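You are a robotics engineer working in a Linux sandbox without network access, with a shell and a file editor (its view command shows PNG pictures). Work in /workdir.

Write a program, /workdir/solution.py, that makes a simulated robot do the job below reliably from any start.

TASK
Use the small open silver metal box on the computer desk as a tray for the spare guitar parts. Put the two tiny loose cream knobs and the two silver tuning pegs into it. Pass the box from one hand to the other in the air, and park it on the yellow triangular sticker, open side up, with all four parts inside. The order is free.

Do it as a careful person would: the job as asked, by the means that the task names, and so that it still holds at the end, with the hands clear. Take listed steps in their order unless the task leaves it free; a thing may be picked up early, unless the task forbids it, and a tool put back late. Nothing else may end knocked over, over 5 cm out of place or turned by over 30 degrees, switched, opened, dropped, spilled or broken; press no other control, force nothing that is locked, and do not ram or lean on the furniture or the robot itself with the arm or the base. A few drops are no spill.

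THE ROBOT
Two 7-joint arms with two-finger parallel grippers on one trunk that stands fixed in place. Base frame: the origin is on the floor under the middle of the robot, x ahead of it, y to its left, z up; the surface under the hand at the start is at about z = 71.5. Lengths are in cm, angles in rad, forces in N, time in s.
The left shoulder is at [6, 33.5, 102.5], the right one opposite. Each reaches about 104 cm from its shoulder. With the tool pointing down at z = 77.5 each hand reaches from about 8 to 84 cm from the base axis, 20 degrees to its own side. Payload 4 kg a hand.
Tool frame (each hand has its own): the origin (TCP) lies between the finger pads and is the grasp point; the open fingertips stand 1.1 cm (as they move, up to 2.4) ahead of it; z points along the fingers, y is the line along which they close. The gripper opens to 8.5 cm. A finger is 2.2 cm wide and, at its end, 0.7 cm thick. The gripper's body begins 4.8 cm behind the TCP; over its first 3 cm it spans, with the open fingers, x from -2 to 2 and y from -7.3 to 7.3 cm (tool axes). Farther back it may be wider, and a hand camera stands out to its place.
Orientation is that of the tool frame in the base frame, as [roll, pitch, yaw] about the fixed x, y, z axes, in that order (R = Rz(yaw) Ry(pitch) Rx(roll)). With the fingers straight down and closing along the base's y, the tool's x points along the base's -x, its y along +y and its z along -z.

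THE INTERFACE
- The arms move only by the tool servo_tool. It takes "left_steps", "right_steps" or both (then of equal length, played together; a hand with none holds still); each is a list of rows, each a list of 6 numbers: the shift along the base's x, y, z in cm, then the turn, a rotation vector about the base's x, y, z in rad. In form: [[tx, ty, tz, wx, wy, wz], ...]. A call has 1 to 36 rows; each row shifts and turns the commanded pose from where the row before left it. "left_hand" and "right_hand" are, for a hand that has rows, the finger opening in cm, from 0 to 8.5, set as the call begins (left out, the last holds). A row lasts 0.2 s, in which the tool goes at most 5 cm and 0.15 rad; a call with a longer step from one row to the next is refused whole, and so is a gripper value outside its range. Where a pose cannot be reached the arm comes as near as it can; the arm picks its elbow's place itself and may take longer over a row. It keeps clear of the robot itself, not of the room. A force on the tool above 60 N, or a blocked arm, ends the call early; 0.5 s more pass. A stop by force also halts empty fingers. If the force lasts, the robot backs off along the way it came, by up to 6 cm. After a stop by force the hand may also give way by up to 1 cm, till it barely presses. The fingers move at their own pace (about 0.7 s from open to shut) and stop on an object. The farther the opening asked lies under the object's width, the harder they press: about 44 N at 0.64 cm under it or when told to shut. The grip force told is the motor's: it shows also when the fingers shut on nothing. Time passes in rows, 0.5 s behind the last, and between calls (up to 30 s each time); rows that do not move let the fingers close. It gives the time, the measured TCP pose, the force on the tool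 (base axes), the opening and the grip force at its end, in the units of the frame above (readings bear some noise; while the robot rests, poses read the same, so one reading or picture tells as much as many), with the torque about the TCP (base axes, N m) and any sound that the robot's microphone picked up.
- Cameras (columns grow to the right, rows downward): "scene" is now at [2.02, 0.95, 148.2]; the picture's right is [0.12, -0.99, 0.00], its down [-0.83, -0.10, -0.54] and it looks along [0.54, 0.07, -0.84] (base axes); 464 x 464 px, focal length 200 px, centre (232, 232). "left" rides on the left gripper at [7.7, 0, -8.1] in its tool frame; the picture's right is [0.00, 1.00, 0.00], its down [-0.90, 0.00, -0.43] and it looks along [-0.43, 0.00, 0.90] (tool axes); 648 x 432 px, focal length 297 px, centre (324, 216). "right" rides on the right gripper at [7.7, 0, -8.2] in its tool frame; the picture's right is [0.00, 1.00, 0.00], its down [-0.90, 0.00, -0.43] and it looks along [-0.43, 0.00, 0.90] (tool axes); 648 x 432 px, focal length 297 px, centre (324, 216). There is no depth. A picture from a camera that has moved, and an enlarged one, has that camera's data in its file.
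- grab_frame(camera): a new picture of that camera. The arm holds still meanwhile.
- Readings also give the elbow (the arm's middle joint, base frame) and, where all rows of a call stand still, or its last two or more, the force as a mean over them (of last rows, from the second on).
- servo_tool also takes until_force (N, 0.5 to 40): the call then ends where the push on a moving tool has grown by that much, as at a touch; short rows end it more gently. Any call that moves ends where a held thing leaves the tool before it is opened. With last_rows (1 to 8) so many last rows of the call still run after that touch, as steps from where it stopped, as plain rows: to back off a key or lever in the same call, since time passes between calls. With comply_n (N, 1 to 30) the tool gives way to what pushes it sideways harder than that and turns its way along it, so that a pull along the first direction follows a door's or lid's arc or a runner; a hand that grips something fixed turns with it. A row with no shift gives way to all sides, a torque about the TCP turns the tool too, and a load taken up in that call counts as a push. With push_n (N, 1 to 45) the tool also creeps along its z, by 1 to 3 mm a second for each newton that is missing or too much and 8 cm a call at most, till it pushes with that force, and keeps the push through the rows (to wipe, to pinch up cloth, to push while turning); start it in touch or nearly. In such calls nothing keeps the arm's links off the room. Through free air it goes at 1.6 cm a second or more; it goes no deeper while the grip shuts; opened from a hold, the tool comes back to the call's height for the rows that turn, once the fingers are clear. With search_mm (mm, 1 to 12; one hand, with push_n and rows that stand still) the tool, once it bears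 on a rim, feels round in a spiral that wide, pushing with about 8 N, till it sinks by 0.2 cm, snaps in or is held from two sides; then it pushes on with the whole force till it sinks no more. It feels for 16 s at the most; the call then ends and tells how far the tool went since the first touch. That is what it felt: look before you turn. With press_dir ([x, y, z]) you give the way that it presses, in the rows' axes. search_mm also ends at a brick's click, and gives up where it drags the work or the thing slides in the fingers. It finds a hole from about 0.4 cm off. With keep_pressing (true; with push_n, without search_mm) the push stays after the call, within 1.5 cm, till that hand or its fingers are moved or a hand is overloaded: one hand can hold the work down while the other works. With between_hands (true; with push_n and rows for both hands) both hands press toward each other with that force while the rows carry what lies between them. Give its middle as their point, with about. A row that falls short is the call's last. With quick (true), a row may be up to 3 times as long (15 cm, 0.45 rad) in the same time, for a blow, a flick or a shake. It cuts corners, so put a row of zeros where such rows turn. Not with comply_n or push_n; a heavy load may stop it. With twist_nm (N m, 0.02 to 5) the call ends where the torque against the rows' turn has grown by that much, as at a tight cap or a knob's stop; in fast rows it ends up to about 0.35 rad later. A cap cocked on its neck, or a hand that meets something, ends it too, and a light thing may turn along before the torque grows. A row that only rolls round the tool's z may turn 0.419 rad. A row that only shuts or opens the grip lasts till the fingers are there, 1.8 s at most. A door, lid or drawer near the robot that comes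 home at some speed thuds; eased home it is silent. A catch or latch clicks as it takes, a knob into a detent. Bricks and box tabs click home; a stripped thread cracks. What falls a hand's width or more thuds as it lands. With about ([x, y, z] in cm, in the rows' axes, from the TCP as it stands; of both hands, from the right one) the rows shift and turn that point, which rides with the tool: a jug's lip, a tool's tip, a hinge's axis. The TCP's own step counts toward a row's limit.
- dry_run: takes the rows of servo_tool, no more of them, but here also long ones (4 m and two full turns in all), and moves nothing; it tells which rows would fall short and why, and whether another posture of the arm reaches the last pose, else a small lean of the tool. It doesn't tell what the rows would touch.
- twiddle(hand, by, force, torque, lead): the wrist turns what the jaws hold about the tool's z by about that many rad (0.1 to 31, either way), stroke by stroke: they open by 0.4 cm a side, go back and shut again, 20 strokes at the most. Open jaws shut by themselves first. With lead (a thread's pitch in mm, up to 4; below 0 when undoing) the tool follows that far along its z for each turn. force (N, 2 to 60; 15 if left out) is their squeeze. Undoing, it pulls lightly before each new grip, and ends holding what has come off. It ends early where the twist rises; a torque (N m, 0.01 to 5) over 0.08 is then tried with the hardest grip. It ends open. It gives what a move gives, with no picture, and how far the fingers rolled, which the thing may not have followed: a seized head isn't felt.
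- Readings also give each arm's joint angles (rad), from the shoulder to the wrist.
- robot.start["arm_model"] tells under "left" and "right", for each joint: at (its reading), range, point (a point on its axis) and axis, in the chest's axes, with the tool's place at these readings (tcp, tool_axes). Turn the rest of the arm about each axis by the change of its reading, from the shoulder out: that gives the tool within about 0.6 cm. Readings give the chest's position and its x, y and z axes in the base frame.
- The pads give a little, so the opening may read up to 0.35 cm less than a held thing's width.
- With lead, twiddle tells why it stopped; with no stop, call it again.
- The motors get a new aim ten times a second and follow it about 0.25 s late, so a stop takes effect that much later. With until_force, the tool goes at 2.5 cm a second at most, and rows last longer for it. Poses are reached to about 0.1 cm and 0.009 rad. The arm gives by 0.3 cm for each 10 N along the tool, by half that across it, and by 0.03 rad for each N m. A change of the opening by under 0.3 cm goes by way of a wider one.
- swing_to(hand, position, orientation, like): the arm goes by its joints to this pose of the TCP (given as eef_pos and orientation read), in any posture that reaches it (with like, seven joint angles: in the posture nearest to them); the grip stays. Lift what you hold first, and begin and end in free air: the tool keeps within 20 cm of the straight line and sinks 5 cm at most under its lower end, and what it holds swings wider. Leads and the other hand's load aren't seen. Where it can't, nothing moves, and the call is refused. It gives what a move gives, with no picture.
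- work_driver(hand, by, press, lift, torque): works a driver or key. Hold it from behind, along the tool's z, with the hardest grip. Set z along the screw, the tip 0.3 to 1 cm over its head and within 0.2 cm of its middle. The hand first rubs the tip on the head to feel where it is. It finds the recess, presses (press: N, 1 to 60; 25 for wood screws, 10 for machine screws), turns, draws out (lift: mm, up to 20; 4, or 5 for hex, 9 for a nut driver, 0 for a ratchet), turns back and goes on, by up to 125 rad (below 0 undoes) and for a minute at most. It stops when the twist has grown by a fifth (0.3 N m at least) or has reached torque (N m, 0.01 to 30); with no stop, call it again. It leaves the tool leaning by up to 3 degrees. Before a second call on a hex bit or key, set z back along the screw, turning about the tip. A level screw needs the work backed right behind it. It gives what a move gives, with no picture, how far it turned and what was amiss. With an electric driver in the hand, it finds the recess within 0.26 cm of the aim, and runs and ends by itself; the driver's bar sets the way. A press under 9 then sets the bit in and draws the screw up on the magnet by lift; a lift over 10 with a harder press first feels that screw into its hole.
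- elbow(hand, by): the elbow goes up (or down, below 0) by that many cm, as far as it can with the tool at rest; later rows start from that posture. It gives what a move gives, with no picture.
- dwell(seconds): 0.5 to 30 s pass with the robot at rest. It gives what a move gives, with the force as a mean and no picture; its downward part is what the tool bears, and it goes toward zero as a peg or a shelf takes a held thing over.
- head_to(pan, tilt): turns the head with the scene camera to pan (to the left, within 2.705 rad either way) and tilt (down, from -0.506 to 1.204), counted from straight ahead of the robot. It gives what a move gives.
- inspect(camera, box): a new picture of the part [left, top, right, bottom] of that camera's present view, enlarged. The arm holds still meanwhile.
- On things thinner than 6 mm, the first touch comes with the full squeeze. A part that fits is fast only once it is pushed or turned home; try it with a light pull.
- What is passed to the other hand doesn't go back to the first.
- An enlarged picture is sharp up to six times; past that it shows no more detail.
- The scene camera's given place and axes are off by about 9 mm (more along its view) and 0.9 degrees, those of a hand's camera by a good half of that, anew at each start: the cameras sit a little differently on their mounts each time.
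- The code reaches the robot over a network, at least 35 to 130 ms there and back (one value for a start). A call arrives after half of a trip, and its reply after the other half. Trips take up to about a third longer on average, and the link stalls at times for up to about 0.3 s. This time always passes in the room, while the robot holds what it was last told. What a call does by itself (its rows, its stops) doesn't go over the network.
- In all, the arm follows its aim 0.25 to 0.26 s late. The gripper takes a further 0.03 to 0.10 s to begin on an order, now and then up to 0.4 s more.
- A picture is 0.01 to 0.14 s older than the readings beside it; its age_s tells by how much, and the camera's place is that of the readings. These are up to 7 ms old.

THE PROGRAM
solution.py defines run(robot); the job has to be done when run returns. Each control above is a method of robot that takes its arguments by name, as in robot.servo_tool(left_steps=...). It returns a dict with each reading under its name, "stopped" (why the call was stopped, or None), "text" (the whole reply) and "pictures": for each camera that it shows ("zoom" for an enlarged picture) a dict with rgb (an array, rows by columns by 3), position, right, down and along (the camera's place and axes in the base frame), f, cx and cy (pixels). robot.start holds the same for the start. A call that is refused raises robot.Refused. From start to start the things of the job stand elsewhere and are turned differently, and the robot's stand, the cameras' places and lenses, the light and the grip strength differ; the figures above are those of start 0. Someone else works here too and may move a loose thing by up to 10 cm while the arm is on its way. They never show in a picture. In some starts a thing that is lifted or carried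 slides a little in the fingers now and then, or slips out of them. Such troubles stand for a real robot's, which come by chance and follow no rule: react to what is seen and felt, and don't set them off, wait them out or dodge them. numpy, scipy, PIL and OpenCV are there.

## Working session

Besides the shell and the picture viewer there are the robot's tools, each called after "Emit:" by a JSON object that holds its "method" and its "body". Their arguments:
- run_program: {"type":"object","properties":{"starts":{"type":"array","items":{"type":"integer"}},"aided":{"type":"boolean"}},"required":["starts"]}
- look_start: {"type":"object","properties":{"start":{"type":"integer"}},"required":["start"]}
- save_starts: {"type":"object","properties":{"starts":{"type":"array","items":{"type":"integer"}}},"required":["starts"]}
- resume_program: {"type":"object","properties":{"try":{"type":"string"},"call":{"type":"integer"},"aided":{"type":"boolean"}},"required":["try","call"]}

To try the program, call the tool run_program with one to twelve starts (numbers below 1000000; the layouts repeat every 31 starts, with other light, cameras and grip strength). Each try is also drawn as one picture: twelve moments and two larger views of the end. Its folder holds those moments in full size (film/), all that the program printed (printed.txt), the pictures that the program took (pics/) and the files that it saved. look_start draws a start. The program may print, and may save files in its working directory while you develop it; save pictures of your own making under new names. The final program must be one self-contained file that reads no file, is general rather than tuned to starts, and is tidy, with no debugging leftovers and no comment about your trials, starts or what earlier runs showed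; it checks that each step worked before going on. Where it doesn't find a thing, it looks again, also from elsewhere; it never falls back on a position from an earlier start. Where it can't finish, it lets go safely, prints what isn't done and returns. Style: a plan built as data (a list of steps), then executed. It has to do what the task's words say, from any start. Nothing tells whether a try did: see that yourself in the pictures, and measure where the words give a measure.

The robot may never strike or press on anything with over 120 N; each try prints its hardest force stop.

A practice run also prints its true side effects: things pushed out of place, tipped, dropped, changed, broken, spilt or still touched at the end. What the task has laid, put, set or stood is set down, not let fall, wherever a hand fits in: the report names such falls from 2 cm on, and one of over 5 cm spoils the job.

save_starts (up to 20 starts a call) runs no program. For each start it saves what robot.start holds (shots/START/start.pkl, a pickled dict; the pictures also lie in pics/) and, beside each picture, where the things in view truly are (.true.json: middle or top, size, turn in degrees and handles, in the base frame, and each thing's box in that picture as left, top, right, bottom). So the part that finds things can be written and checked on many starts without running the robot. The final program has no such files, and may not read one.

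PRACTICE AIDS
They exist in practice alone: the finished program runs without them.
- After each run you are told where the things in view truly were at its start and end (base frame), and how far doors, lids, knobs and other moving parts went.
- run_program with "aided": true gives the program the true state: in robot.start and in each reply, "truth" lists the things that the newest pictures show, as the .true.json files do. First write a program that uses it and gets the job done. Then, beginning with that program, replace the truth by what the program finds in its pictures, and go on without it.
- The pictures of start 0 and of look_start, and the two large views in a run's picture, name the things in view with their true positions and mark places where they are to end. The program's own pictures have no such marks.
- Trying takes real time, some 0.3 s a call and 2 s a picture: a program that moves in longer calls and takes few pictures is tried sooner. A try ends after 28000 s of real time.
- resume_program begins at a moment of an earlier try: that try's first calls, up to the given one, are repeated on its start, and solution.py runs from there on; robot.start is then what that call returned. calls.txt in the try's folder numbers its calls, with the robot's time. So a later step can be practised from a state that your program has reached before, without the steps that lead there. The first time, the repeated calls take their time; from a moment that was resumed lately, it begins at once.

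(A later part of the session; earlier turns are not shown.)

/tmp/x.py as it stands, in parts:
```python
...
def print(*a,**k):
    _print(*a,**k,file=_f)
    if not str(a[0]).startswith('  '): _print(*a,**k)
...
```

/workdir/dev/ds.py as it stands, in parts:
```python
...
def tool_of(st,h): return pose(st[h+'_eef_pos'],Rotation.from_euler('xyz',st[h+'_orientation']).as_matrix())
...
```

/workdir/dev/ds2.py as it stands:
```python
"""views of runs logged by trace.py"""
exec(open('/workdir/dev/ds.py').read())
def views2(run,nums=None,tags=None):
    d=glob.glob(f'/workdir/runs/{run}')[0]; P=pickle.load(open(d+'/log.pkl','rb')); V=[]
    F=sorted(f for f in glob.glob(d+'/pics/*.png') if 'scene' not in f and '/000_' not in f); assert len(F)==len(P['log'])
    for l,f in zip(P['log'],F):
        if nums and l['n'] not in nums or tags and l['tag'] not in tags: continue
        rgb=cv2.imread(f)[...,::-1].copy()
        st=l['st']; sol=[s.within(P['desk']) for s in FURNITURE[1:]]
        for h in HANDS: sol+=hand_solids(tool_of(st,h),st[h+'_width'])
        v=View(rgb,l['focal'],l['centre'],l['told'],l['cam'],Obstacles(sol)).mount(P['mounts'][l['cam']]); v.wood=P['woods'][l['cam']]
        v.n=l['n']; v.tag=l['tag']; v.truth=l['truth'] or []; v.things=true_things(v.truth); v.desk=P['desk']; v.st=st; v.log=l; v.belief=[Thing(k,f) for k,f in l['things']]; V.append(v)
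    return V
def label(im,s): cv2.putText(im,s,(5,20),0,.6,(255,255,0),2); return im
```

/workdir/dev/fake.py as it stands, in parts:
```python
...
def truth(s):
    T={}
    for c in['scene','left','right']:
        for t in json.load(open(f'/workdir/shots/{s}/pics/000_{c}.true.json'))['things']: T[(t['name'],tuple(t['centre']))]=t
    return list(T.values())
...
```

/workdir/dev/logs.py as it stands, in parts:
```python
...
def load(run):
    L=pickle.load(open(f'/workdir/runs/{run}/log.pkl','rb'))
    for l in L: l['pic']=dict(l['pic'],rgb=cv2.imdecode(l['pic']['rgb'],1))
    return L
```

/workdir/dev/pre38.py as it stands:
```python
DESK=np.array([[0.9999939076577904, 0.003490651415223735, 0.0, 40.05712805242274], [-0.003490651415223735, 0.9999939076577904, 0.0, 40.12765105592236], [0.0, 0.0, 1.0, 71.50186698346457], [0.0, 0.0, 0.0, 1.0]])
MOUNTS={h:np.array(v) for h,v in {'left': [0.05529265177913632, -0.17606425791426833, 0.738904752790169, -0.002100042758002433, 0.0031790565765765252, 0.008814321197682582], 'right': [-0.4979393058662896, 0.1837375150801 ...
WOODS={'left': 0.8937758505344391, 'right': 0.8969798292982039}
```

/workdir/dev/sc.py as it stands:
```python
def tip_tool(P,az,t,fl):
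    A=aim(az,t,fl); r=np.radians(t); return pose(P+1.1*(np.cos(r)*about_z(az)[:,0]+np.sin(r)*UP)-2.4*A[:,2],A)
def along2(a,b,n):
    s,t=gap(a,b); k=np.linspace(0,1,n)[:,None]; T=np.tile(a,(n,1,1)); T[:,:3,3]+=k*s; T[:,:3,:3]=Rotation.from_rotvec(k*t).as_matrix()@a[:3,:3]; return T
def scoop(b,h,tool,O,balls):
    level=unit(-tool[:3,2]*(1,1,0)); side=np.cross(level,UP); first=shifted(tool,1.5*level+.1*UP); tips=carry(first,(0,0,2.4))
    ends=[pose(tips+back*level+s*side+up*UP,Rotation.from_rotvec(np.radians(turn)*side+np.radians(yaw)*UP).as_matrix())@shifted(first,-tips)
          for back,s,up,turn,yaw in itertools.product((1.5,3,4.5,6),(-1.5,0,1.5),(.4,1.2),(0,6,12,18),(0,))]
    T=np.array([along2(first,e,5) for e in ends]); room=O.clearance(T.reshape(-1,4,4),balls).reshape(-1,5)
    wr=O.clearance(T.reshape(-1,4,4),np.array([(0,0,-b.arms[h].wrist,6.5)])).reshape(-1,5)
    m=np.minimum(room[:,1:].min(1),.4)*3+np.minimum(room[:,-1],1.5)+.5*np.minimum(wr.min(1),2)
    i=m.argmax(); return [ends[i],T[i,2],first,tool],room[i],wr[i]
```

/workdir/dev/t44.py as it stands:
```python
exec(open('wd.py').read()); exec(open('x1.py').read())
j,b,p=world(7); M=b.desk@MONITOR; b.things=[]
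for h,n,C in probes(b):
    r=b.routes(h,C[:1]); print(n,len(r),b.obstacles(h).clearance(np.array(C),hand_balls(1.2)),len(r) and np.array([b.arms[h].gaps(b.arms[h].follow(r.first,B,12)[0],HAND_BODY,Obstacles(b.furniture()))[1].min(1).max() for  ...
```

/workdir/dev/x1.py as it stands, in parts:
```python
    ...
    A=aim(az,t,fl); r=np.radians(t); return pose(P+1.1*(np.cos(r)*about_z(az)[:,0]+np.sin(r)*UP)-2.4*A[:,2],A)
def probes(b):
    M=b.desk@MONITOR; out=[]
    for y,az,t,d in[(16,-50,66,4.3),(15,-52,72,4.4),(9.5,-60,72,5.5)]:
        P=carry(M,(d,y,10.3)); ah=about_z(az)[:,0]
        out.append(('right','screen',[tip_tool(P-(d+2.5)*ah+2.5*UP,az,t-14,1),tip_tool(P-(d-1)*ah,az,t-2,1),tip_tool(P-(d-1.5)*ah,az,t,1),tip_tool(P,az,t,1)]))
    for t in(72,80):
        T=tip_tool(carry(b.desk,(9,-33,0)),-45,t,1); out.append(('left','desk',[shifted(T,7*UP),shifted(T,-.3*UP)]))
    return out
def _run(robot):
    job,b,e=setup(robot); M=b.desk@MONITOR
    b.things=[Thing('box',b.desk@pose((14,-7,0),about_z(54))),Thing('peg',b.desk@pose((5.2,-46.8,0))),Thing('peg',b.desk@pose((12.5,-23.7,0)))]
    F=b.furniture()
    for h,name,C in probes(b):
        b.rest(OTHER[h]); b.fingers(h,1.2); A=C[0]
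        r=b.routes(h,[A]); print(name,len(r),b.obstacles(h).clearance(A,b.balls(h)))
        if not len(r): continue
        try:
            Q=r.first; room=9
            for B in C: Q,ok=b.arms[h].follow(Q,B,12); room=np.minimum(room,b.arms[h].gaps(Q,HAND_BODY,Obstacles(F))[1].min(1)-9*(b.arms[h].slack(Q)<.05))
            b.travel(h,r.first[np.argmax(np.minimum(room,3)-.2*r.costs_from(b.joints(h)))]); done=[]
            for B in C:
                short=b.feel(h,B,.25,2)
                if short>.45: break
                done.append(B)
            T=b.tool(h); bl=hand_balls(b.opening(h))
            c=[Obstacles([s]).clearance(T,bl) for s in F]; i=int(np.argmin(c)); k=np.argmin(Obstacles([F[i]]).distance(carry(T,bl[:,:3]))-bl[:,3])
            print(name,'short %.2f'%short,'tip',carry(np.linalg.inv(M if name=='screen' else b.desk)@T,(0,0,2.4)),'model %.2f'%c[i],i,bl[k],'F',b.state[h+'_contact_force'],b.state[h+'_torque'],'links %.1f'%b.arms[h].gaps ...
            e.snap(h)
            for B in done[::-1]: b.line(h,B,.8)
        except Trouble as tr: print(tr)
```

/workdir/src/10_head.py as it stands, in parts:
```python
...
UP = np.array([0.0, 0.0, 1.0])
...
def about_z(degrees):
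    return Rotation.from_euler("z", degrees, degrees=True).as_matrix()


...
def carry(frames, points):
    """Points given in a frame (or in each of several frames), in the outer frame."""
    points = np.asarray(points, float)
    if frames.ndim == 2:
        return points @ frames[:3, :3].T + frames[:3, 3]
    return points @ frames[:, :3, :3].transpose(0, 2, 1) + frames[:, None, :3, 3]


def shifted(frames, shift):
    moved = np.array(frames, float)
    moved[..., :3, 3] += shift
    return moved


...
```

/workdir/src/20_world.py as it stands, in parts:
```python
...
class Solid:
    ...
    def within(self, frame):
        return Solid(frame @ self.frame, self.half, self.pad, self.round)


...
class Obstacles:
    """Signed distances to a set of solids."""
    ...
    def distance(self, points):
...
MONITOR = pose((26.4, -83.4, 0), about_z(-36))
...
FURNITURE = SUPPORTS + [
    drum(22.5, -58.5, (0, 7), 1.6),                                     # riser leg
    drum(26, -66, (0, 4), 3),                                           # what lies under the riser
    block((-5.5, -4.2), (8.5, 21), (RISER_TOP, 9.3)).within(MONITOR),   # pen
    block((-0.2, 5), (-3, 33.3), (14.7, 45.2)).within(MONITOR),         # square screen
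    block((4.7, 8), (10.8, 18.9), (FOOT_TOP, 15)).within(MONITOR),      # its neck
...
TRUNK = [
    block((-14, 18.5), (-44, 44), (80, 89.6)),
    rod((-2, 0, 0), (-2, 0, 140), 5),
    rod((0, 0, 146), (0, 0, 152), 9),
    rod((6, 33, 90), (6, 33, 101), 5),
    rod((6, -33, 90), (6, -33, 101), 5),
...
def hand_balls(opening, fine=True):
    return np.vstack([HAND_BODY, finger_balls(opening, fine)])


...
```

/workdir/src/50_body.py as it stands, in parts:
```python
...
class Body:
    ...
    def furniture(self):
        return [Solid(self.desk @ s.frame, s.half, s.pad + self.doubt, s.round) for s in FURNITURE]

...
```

```bash
cd /workdir && export OMP_NUM_THREADS=1 && cat > /tmp/e3.py <<'EOF'
s=open('/workdir/dev/x1.py').read()
a=s.index('def tip_tool'); b=s.index('def _run')
s=s[:a]+'''def probes(b):
    M=b.desk@MONITOR; out=[]; F=b.furniture()+TRUNK; OF=Obstacles(F[:4]+F[5:]); bl=hand_balls(1.2)
    for y,az,t,d,z in[(14,-52,66,1.6,10.3),(13,-55,72,2.6,10.3),(12.2,-56,76,2.8,10.4)]:
        T=tip_tool(carry(M,(d,y,z)),az,t,1)
        out.append(('right','screen',scoop(b,'right',T,OF,bl)[0]+[shifted(T,2.2*about_z(az)[:,0])]))
    for t in(72,80):
        T=tip_tool(carry(b.desk,(5,-33,0)),-70,t,1); out.append(('left','desk',[shifted(T,9*UP),shifted(T,-.3*UP)]))
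    return out
'''+s[b:]
open('/workdir/dev/x1.py','w').write(s)
EOF
python3 /tmp/e3.py; cat dev/pre38.py dev/trace.py dev/sc.py dev/x1.py > /tmp/x.py; sh dev/mk.sh /tmp/x.py
cd dev; sed -i "s/exec(open('x1.py').read())/exec(open('sc.py').read()); exec(open('x1.py').read())/" t44.py; python3 t44.py; python3 - <<'EOF'
exec(open('wd.py').read())
print(Counter(tuple(np.round([t['centre'] for t in truth(n) if t['name']=='wireless microphone'][0][:2]-np.array((8.2,-40.4))).tolist()) for n in range(31)))
EOF
```

```text
2161 solution.py
screen 16 [ 1.   0.7  0.5  0.2 -0.8] [2.2 2.4 2.8 3.1 3.4]
screen 18 [ 1.   0.7  0.4 -0.  -1. ] [3.2 2.6 1.8 2.3 2.8]
screen 19 [ 1.1  0.8 -0.4 -0.5 -1.1] [4.4 2.7 0.8 1.4 1.6]
desk 21 [ 6.4 -1.8] [11.8  6. ]
desk 19 [ 5.7 -3.1] [7.9 2.5]
Counter({(40.0, 40.0): 16, (35.0, 40.0): 7, (35.0, 45.0): 4, (30.0, 40.0): 2, (60.0, 40.0): 1, (50.0, 50.0): 1})
```

Emit:
{"method": "resume_program", "body": {"try": "009_start38", "call": 118}}

```text
start 38: the program ran to its end; ended at 396 s after 63 calls; force stops 0; side effects: none; picture: runs/011_start38/film.png
truly, at the start (base frame, cm): spare guitar knob middle [70.3, -34.4, 82.3], turned -90.0 degrees; open pedal shell middle [46.3, 1.9, 73.3], turned 98.0 degrees; spare guitar knob middle [69.8, -36.0, 82.3], turned -90.0 degrees; spare tuning peg middle [44.3, 18.7, 73.0], turned 14.0 degrees; spare tuning peg middle [45.2, -6.8, 73.0], turned 153.0 degrees; triangle sticker middle [55.1, 33.2, 71.5], turned -90.0 degrees; wireless microphone middle [48.2, -0.4, 91.1], turned -90.0 degrees; alt key middle [61.1, 21.3, 73.6], slid to -0.0 (shut 0.0, open 0.3); function key middle [61.0, 23.6, 73.6], slid to -0.0 (shut 0.0, open 0.3); control key middle [60.9, 25.9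, 73.6], slid to -0.0 (shut 0.0, open 0.3); letter z key middle [62.9, 22.1, 73.7], slid to -0.0 (shut 0.0, open 0.3); letter x key middle [62.9, 20.3, 73.7], slid to -0.0 (shut 0.0, open 0.3); shift key middle [62.8, 25.0, 73.7], slid to -0.0 (shut 0.0, open 0.3); letter c key middle [63.0, 18.4, 73.7], slid to -0.0 (shut 0.0, open 0.3); space key middle [61.3, 14.5, 73.5], slid to -0.0 (shut 0.0, open 0.3); letter v key middle [63.1, 16.6, 73.7], slid to -0.0 (shut 0.0, open 0.3)
truly, at the end (base frame, cm): spare guitar knob middle [70.1, -34.8, 82.3], turned -62.0 degrees; open pedal shell middle [53.9, 33.1, 73.4], turned 144.0 degrees; spare guitar knob middle [69.7, -36.4, 82.3], turned -88.0 degrees; spare tuning peg middle [52.5, 16.3, 73.0], turned -5.0 degrees; spare tuning peg middle [45.2, -6.8, 73.0], turned 153.0 degrees; triangle sticker middle [55.1, 33.2, 71.5], turned -90.0 degrees; wireless microphone middle [48.2, -0.4, 91.1], turned -90.0 degrees; second alt key middle [61.6, 7.7, 73.5], slid to -0.0 (shut 0.0, open 0.3); system key middle [61.7, 5.4, 73.5], slid to -0.0 (shut 0.0, open 0.3); space key middle [61.3, 14.5, 73.5], slid to -0.0 (shut 0.0, open 0.3); menu key middle [61.8, 3.1, 73.5], slid to -0.0 (shut 0.0, open 0.3); comma key middle [63.4, 9.3, 73.7], slid to -0.0 (shut 0.0, open 0.3); period key middle [63.4, 7.5, 73.7], slid to -0.0 (shut 0.0, open 0.3); letter n key middle [63.2, 13.0, 73.7], slid to -0.0 (shut 0.0, open 0.3); second control key middle [61.9, 0.9, 73.5], slid to -0.0 (shut 0.0, open 0.3); slash key middle [63.5, 5.7, 73.7], slid to -0.0 (shut 0.0, open 0.3)
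truly, parts that move: alt key slides from 0 (shut) to 3 (open) mm: -0 at the start, -0 to -0 on the way, -0 at the end; function key slides from 0 (shut) to 3 (open) mm: -0 at the start, -0 to -0 on the way, -0 at the end; control key slides from 0 (shut) to 3 (open) mm: -0 at the start, -0 to -0 on the way, -0 at the end; letter z key slides from 0 (shut) to 3 (open) mm: -0 at the start, -0 to -0 on the way, -0 at the end; letter x key slides from 0 (shut) to 3 (open) mm: -0 at the start, -0 to -0 on the way, -0 at the end; shift key slides from 0 (shut) to 3 (open) mm: -0 at the start, -0 to -0 on the way, -0 at the end; letter c key slides from 0 (shut) to 3 (open) mm: -0 at the start, -0 to -0 on the way, -0 at the end; space key slides from 0 (shut) to 3 (open) mm: -0 at the start, -0 to -0 on the way, -0 at the end
screen 18 0.9522750973701477
screen short 0.47 tip [ 3.69 13.39 11.27] model -0.65 8 [ 0.9  -3.73 -3.7   0.85] F [-1.4, 0.5, -1.6] [-0.08, 0.04, 0.06] links 3.3
screen 18 0.9935348629951477
screen short 0.94 tip [ 4.13 12.51 11.37] model -0.25 8 [ 0.9  -4.4  -4.89  0.85] F [0.1, -0.5, 1.1] [-0.01, -0.01, -0.02] links 2.7
screen 19 1.1344726085662842
screen short 0.99 tip [ 4.18 11.68 11.4 ] model -0.55 3 [-4.1  0.  -9.7  2.4] F [-0.5, 0.6, 0.2] [-0.02, -0.04, -0.01] links 1.2
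desk 21 6.437073707580566
desk short 0.98 tip [  5.13 -33.28   1.73] model -0.84 0 [-4.1  0.  -9.7  2.4] F [0.5, 0.1, -0.1] [-0.01, 0.02, -0.02] links 6.8
desk 19 5.746724700927734
desk short 2.58 tip [  5.09 -33.2    3.36] model -0.97 0 [-4.1  0.  -9.7  2.4] F [0.7, 0.3, -0.1] [-0.03, 0.01, 0.01] links 4.6
cpu 7 sim 395.5
```

```bash
cd /workdir/dev && export OMP_NUM_THREADS=1 && grep -B7 'short' ../runs/011_start38/trace.txt | cut -c1-130 | head -26; cat > t49.py <<'EOF'
exec(open('ds2.py').read()); exec(open('pre38.py').read())
P=pickle.load(open('../runs/011_start38/log.pkl','rb'))
S=Obstacles([FURNITURE[8].within(DESK)])
for l in P['log'][:3]:
    T=tool_of(l['st'],'right'); bl=hand_balls(l['st']['right_width']); d=S.distance(carry(T,bl[:,:3]))-bl[:,3]
    for i in np.argsort(d)[:7]: print(bl[i],'%.2f'%d[i],carry(np.linalg.inv(DESK@MONITOR)@T,bl[i,:3]))
    print()
F=sorted(glob.glob('../runs/011_start38/pics/*_right.png')); print(F)
cv2.imwrite('/tmp/a.png',np.hstack([(255*(cv2.imread(f)/255.)**.5).astype(np.uint8) for f in F[:2]]))
EOF
python3 t49.py
```

```text
    #7 t301.1 swing r [ 30.91 -69.13  12.95] az-52 t60 w1.21 F1.0  
    #8 t302.0 servo r [ 30.99 -69.11  13.02] az-52 t60 w1.21 F0.7  
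    #9 t304.1 servo r [ 32.45 -69.85  12.76] az-52 t63 w1.21 F0.5  
    #10 t306.2 servo r [ 33.94 -70.45  12.33] az-52 t66 w1.21 F0.5  
    #11 t308.0 servo r [ 34.86 -71.63  12.26] az-52 t66 w1.21 F1.0  
    #12 t310.5 servo r [ 35.9  -72.99  12.24] az-52 t66 w1.21 F1.7  STOP ose now lies on the row's line, as far along as the tool 
    #13 t311.6 servo r [ 35.9  -73.01  12.24] az-52 t66 w1.21 F2.2  STOP ose now lies on the row's line, as far along as the tool 
screen short 0.47 tip [ 3.69 13.39 11.27] model -0.65 8 [ 0.9  -3.73 -3.7   0.85] F [-1.4, 0.5, -1.6] [-0.08, 0.04, 0.06] links 3.
--
    #19 t317.4 swing r [ 31.38 -70.18  13.04] az-55 t60 w1.21 F0.4  
    #20 t318.3 servo r [ 31.25 -70.16  13.01] az-55 t60 w1.21 F0.9  
    #21 t320.3 servo r [ 32.74 -70.82  12.64] az-55 t66 w1.21 F0.8  
    #22 t322.3 servo r [ 34.19 -71.6   12.23] az-55 t72 w1.21 F0.4  
    #23 t324.1 servo r [ 34.98 -72.81  12.11] az-55 t72 w1.21 F1.0  
    #24 t326.2 servo r [ 35.79 -73.83  12.09] az-55 t72 w1.21 F0.7  STOP ose now lies on the row's line, as far along as the tool 
    #25 t327.3 servo r [ 35.78 -73.83  12.11] az-55 t72 w1.21 F1.2  STOP ose now lies on the row's line, as far along as the tool 
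screen short 0.94 tip [ 4.13 12.51 11.37] model -0.25 8 [ 0.9  -4.4  -4.89  0.85] F [0.1, -0.5, 1.1] [-0.01, -0.01, -0.02] links 2
--
    #31 t333.1 swing r [ 31.06 -70.82  13.27] az-56 t58 w1.21 F0.5  
    #32 t334.0 servo r [ 31.03 -70.83  13.18] az-56 t58 w1.21 F1.4  
    #33 t336.0 servo r [ 32.48 -71.51  12.74] az-56 t67 w1.21 F0.4  
    #34 t338.0 servo r [ 33.84 -72.23  12.18] az-56 t76 w1.21 F0.8  
    #35 t340.4 servo r [ 34.69 -73.5   12.11] az-56 t76 w1.21 F0.7  
    #36 t342.4 servo r [ 35.31 -74.51  11.94] az-56 t76 w1.21 F0.8  STOP ose now lies on the row's line, as far along as the tool 
    #37 t343.5 servo r [ 35.33 -74.48  11.98] az-56 t76 w1.21 F0.8  STOP ose now lies on the row's line, as far along as the tool 
screen short 0.99 tip [ 4.18 11.68 11.4 ] model -0.55 3 [-4.1  0.  -9.7  2.4] F [-0.5, 0.6, 0.2] [-0.02, -0.04, -0.01] links 1.2
[ 0.9  -3.73 -3.7   0.85] -0.65 [-0.33 18.39 14.54]
[ 1.3   1.41 -2.1   0.75] -0.33 [-0.15 13.01 14.28]
[ 1.3  -1.41 -2.1   0.75] -0.33 [ 0.61 15.72 14.28]
[ 0.9  -3.06 -2.5   0.85] -0.21 [ 0.55 17.45 14.06]
[ 0.9  -4.4  -4.89  0.85] 0.15 [-1.2  19.33 15.02]
[ 0.   -3.73 -3.7   0.85] 0.24 [-0.68 18.49 13.72]
[ 0.9   3.06 -2.5   0.85] 0.25 [-1.1  11.57 14.07]

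[ 0.9  -4.4  -4.89  0.85] -0.25 [-0.75 18.83 14.47]
[ 0.9  -3.73 -3.7   0.85] -0.25 [ 0.11 17.83 14.1 ]
[ 1.3   1.41 -2.1   0.75] -0.05 [ 0.   12.44 14.  ]
[ 1.3  -1.41 -2.1   0.75] -0.05 [ 0.91 15.1  14.  ]
[ 0.9  -3.06 -2.5   0.85] 0.12 [ 0.97 16.83 13.73]
[ 0.9   3.06 -2.5   0.85] 0.41 [-1.01 11.04 13.74]
[ 0.   -4.4  -4.89  0.85] 0.51 [-1.01 18.92 13.61]

[ 0.9  -4.4  -4.89  0.85] 0.04 [-0.79 18.13 14.04]
[ 0.9  -3.73 -3.7   0.85] 0.10 [ 0.08 17.11 13.75]
[ 1.3   1.41 -2.1   0.75] 0.20 [-0.11 11.72 13.75]
[ 1.3  -1.41 -2.1   0.75] 0.20 [ 0.84 14.37 13.75]
[ 0.9  -3.06 -2.5   0.85] 0.39 [ 0.94 16.09 13.46]
[ 0.9  -5.07 -6.09  0.85] 0.65 [-1.65 19.16 14.32]
[ 0.9   3.06 -2.5   0.85] 0.70 [-1.12 10.33 13.46]

['../runs/011_start38/pics/160_right.png', '../runs/011_start38/pics/173_right.png', '../runs/011_start38/pics/186_right.png']
```

View /tmp/a.png

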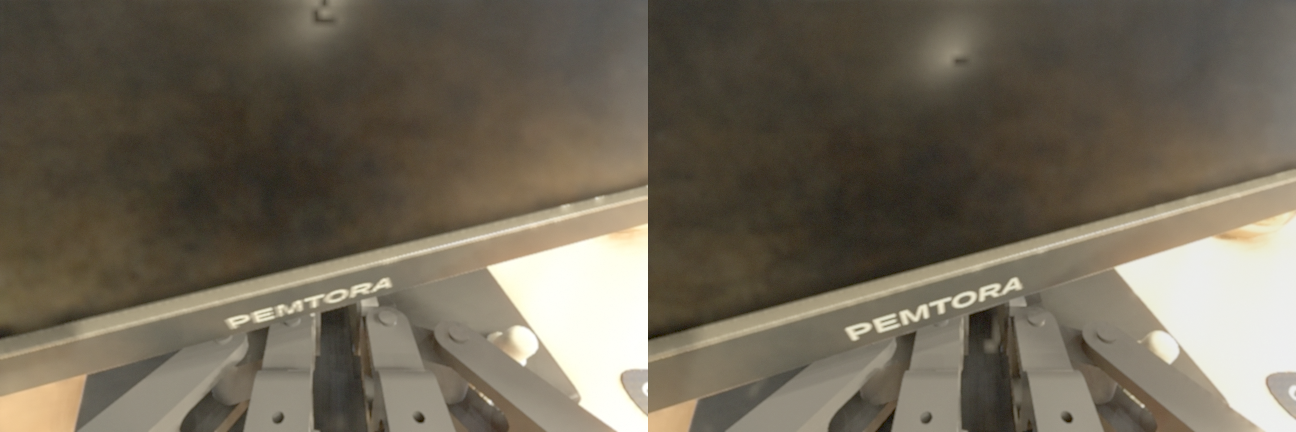

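```bash
cd /workdir/runs; for s in 31 39 43; do grep -E "slipped|pick_out|no longer" 009_start$s/trace.txt | awk '/slipped|no longer/{f=1} f' | cut -c1-170; echo; done; grep -B12 "knob slipped" 009_start31/trace.txt | cut -c1-90 | head -10; for s in 36 42 45 44; do grep -v '^    #' 009_start$s/trace.txt | grep -B2 -A3 trouble | cut -c1-150; echo; done
```

```text
trouble in 'put the second knob into the box': the knob slipped out of the right hand
  pick_out #136 [0.4, 0.38, 0.98, 0.28, 0.32] knob [ 11.19 -30.67   0.  ] err[-0.01  0.13  0.01] lean0/0 4s
trouble in 'put the first peg into the box': the peg is no longer where it was seen
  pick_out #193 [0.55] peg [ 10.06 -26.46   0.  ] err[0.06 0.14 0.01] yaw-1 lean0/0 3s
trouble in 'put the second peg into the box': the peg slipped out of the left hand
  pick_out #210 [0.62] peg [  9.3  -26.15   0.  ] err[0.1  0.15 0.01] yaw-1 lean0/0 3s
  pick_out #236 [0.13] peg NONE [array([3., 1., 1.])] 2s

trouble in 'put the first peg into the box': the peg slipped out of the left hand
  pick_out #189 [0.62] peg [  6.64 -24.72   0.  ] err[-0.08 -0.12 -0.  ] yaw1 lean0/0 3s
trouble in 'put the second peg into the box': the peg slipped out of the left hand
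  pick_out #205 [0.62] peg [  6.65 -24.6    0.  ] err[-0.08  0.01 -0.  ] yaw4 lean0/0 4s
  pick_out #233 [0.22, 0.29, 0.29] knob NONE [array([ 22., -13.,   4.]), array([11., -1.,  1.]), array([ 25., -13.,   4.])] 2s

trouble in 'pass the box from the right hand to the left': the box is no longer where it was seen
  pick_out #43 [1.15] box [  8.63 -38.25   0.  ] err[ 0.03 -0.05  0.01] yaw0 lean0/0 1s
trouble in 'put the first peg into the box': the peg slipped out of the left hand
  pick_out #190 [0.55] peg [  8.28 -12.31   0.  ] err[ 0.08  0.09 -0.09] yaw-2 lean0/3 3s
  pick_out #218 [0.16, 0.21] peg NONE [array([-1.,  1.,  1.]), array([ 1., -6.,  1.])] 6s

    #110 t267.2 servo r [ 27.58 -74.34  16.48] az-40 t35 w2.93 F0.4  
    #111 t269.6 servo r [ 29.28 -75.76  12.99] az-40 t35 w2.93 F0.7  
    #112 t270.9 servo r [ 29.28 -75.76  12.98] az-40 t35 w1.05 F0.6  
    #113 t271.9 servo r [ 29.34 -75.75  14.08] az-40 t35 w1.05 F0.7  
    #114 t273.2 servo r [ 27.74 -74.42  16.56] az-40 t35 w1.05 F0.9  
    #115 t280.9 swing r [ 30.37 -68.56  16.09] az-36 t31 w1.05 F0.2  
    #116 t282.2 swing r [ 28.32 -62.78  14.91] az-45 t27 w0.98 F0.3  
    #117 t284.8 swing r [ 25.61 -56.47  14.33] az-81 t36 w0.98 F0.9  
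    #118 t286.6 swing r [ 23.29 -48.49  11.56] az-79 t29 w0.95 F1.1  
    #119 t287.6 swing r [ 19.47 -39.47   9.21] az-79 t21 w0.95 F0.5  
  check_stowed #158 [0.3] peg seen=True [3.32 0.03 0.4 ] err[-0.16 -0.22  0.01] yaw-0 lean0/0 0s
  check #159 [1.15, 1.17] box True [13.51 -6.99  0.1 ] err[-0.15  0.09  0.  ] yaw0 lean0/0 1s
trouble in 'put the second peg into the box': no way to take the peg
  pick_out #172 [0.19, 0.21, 0.13] peg NONE [array([ 23., -78.,   9.]), array([ 13., -82.,   1.]), array([  5., -83.,   3.])] 8s
  pick_out #184 [0.28, 0.84] peg [  5.1  -17.89   0.  ] err[-0.21  0.02  0.  ] yaw-1 lean0/0 4s
  check #187 [0.79, 0.79] peg True [  5.12 -17.92   0.  ] err[-0.18 -0.01  0.  ] yaw-0 lean0/0 1s

  check #177 [1.03, 1.18] box True [ 8.04 -4.53  0.1 ] err[ 0.08 -0.03  0.  ] yaw0 lean0/0 1s
  check #191 [0.84, 0.84] peg True [  9.04 -26.16   0.  ] err[ 0.11 -0.17  0.  ] yaw-0 lean0/0 0s
trouble in 'put the second peg into the box': the peg was stopped above the box's floor
  check #196 [1.13, 1.13] box True [ 8.06 -4.52  0.1 ] err[ 0.1  -0.02  0.  ] yaw0 lean0/0 0s
  check #199 [0.66, 0.72] peg True [  9.02 -26.08   0.  ] err[ 0.08 -0.08  0.  ] yaw-2 lean0/0 0s
  check #208 [1.27, 1.2] box True [ 8.06 -4.55  0.1 ] err[ 0.1  -0.05  0.  ] yaw0 lean0/0 0s

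  check #156 [1.22, 1.2] box True [13.94 -6.72  0.1 ] err[0.04 0.08 0.  ] yaw0 lean0/0 1s
  check #161 [0.72, 0.57] peg True [  9.01 -60.55   0.  ] err[0.01 0.05 0.  ] yaw2 lean0/0 1s
trouble in 'put the second peg into the box': the left hand shut to 0.02 cm at the peg
  pick_out #178 [0.65] peg [ 11.64 -68.53   0.  ] err[0.04 0.07 0.  ] yaw2 lean0/0 3s
  check #186 [0.68, 0.65] peg True [ 11.64 -68.52   0.  ] err[0.04 0.08 0.  ] yaw2 lean0/0 1s
  check #203 [1.07, 1.18] box True [13.93 -6.71  0.1 ] err[0.03 0.09 0.  ] yaw0 lean0/0 1s

  survey #36 [1.17, 0.46, 1.32, 0.46, 1.22, 0.22, 0.53, 0.22, 0.5] desk [39.96 40.13 71.5 ] yaw-0.2 true (40.0, 40.0) sticker [ 5.13 -3.84  0.1 ] {'le
  check #39 [1.5, 1.22] box True [  5.3  -32.14   0.  ] err[-0.05  0.07  0.  ] yaw-0 lean0/0 1s
trouble in 'pass the box from the right hand to the left': the right hand shut to 0.00 cm at the box
  pick_out #49 [1.15] box [ 11.25 -39.54   0.  ] err[0.07 0.04 0.  ] yaw-0 lean0/0 1s
  check #51 [1.33, 1.19] box True [ 11.2  -39.55   0.  ] err[0.02 0.04 0.  ] yaw0 lean0/0 1s
  check_box_in #63 [1.01] box moved[-0.14  0.    0.06] err[0.   0.08 0.2 ] yaw-0 lean0/0 0s
```

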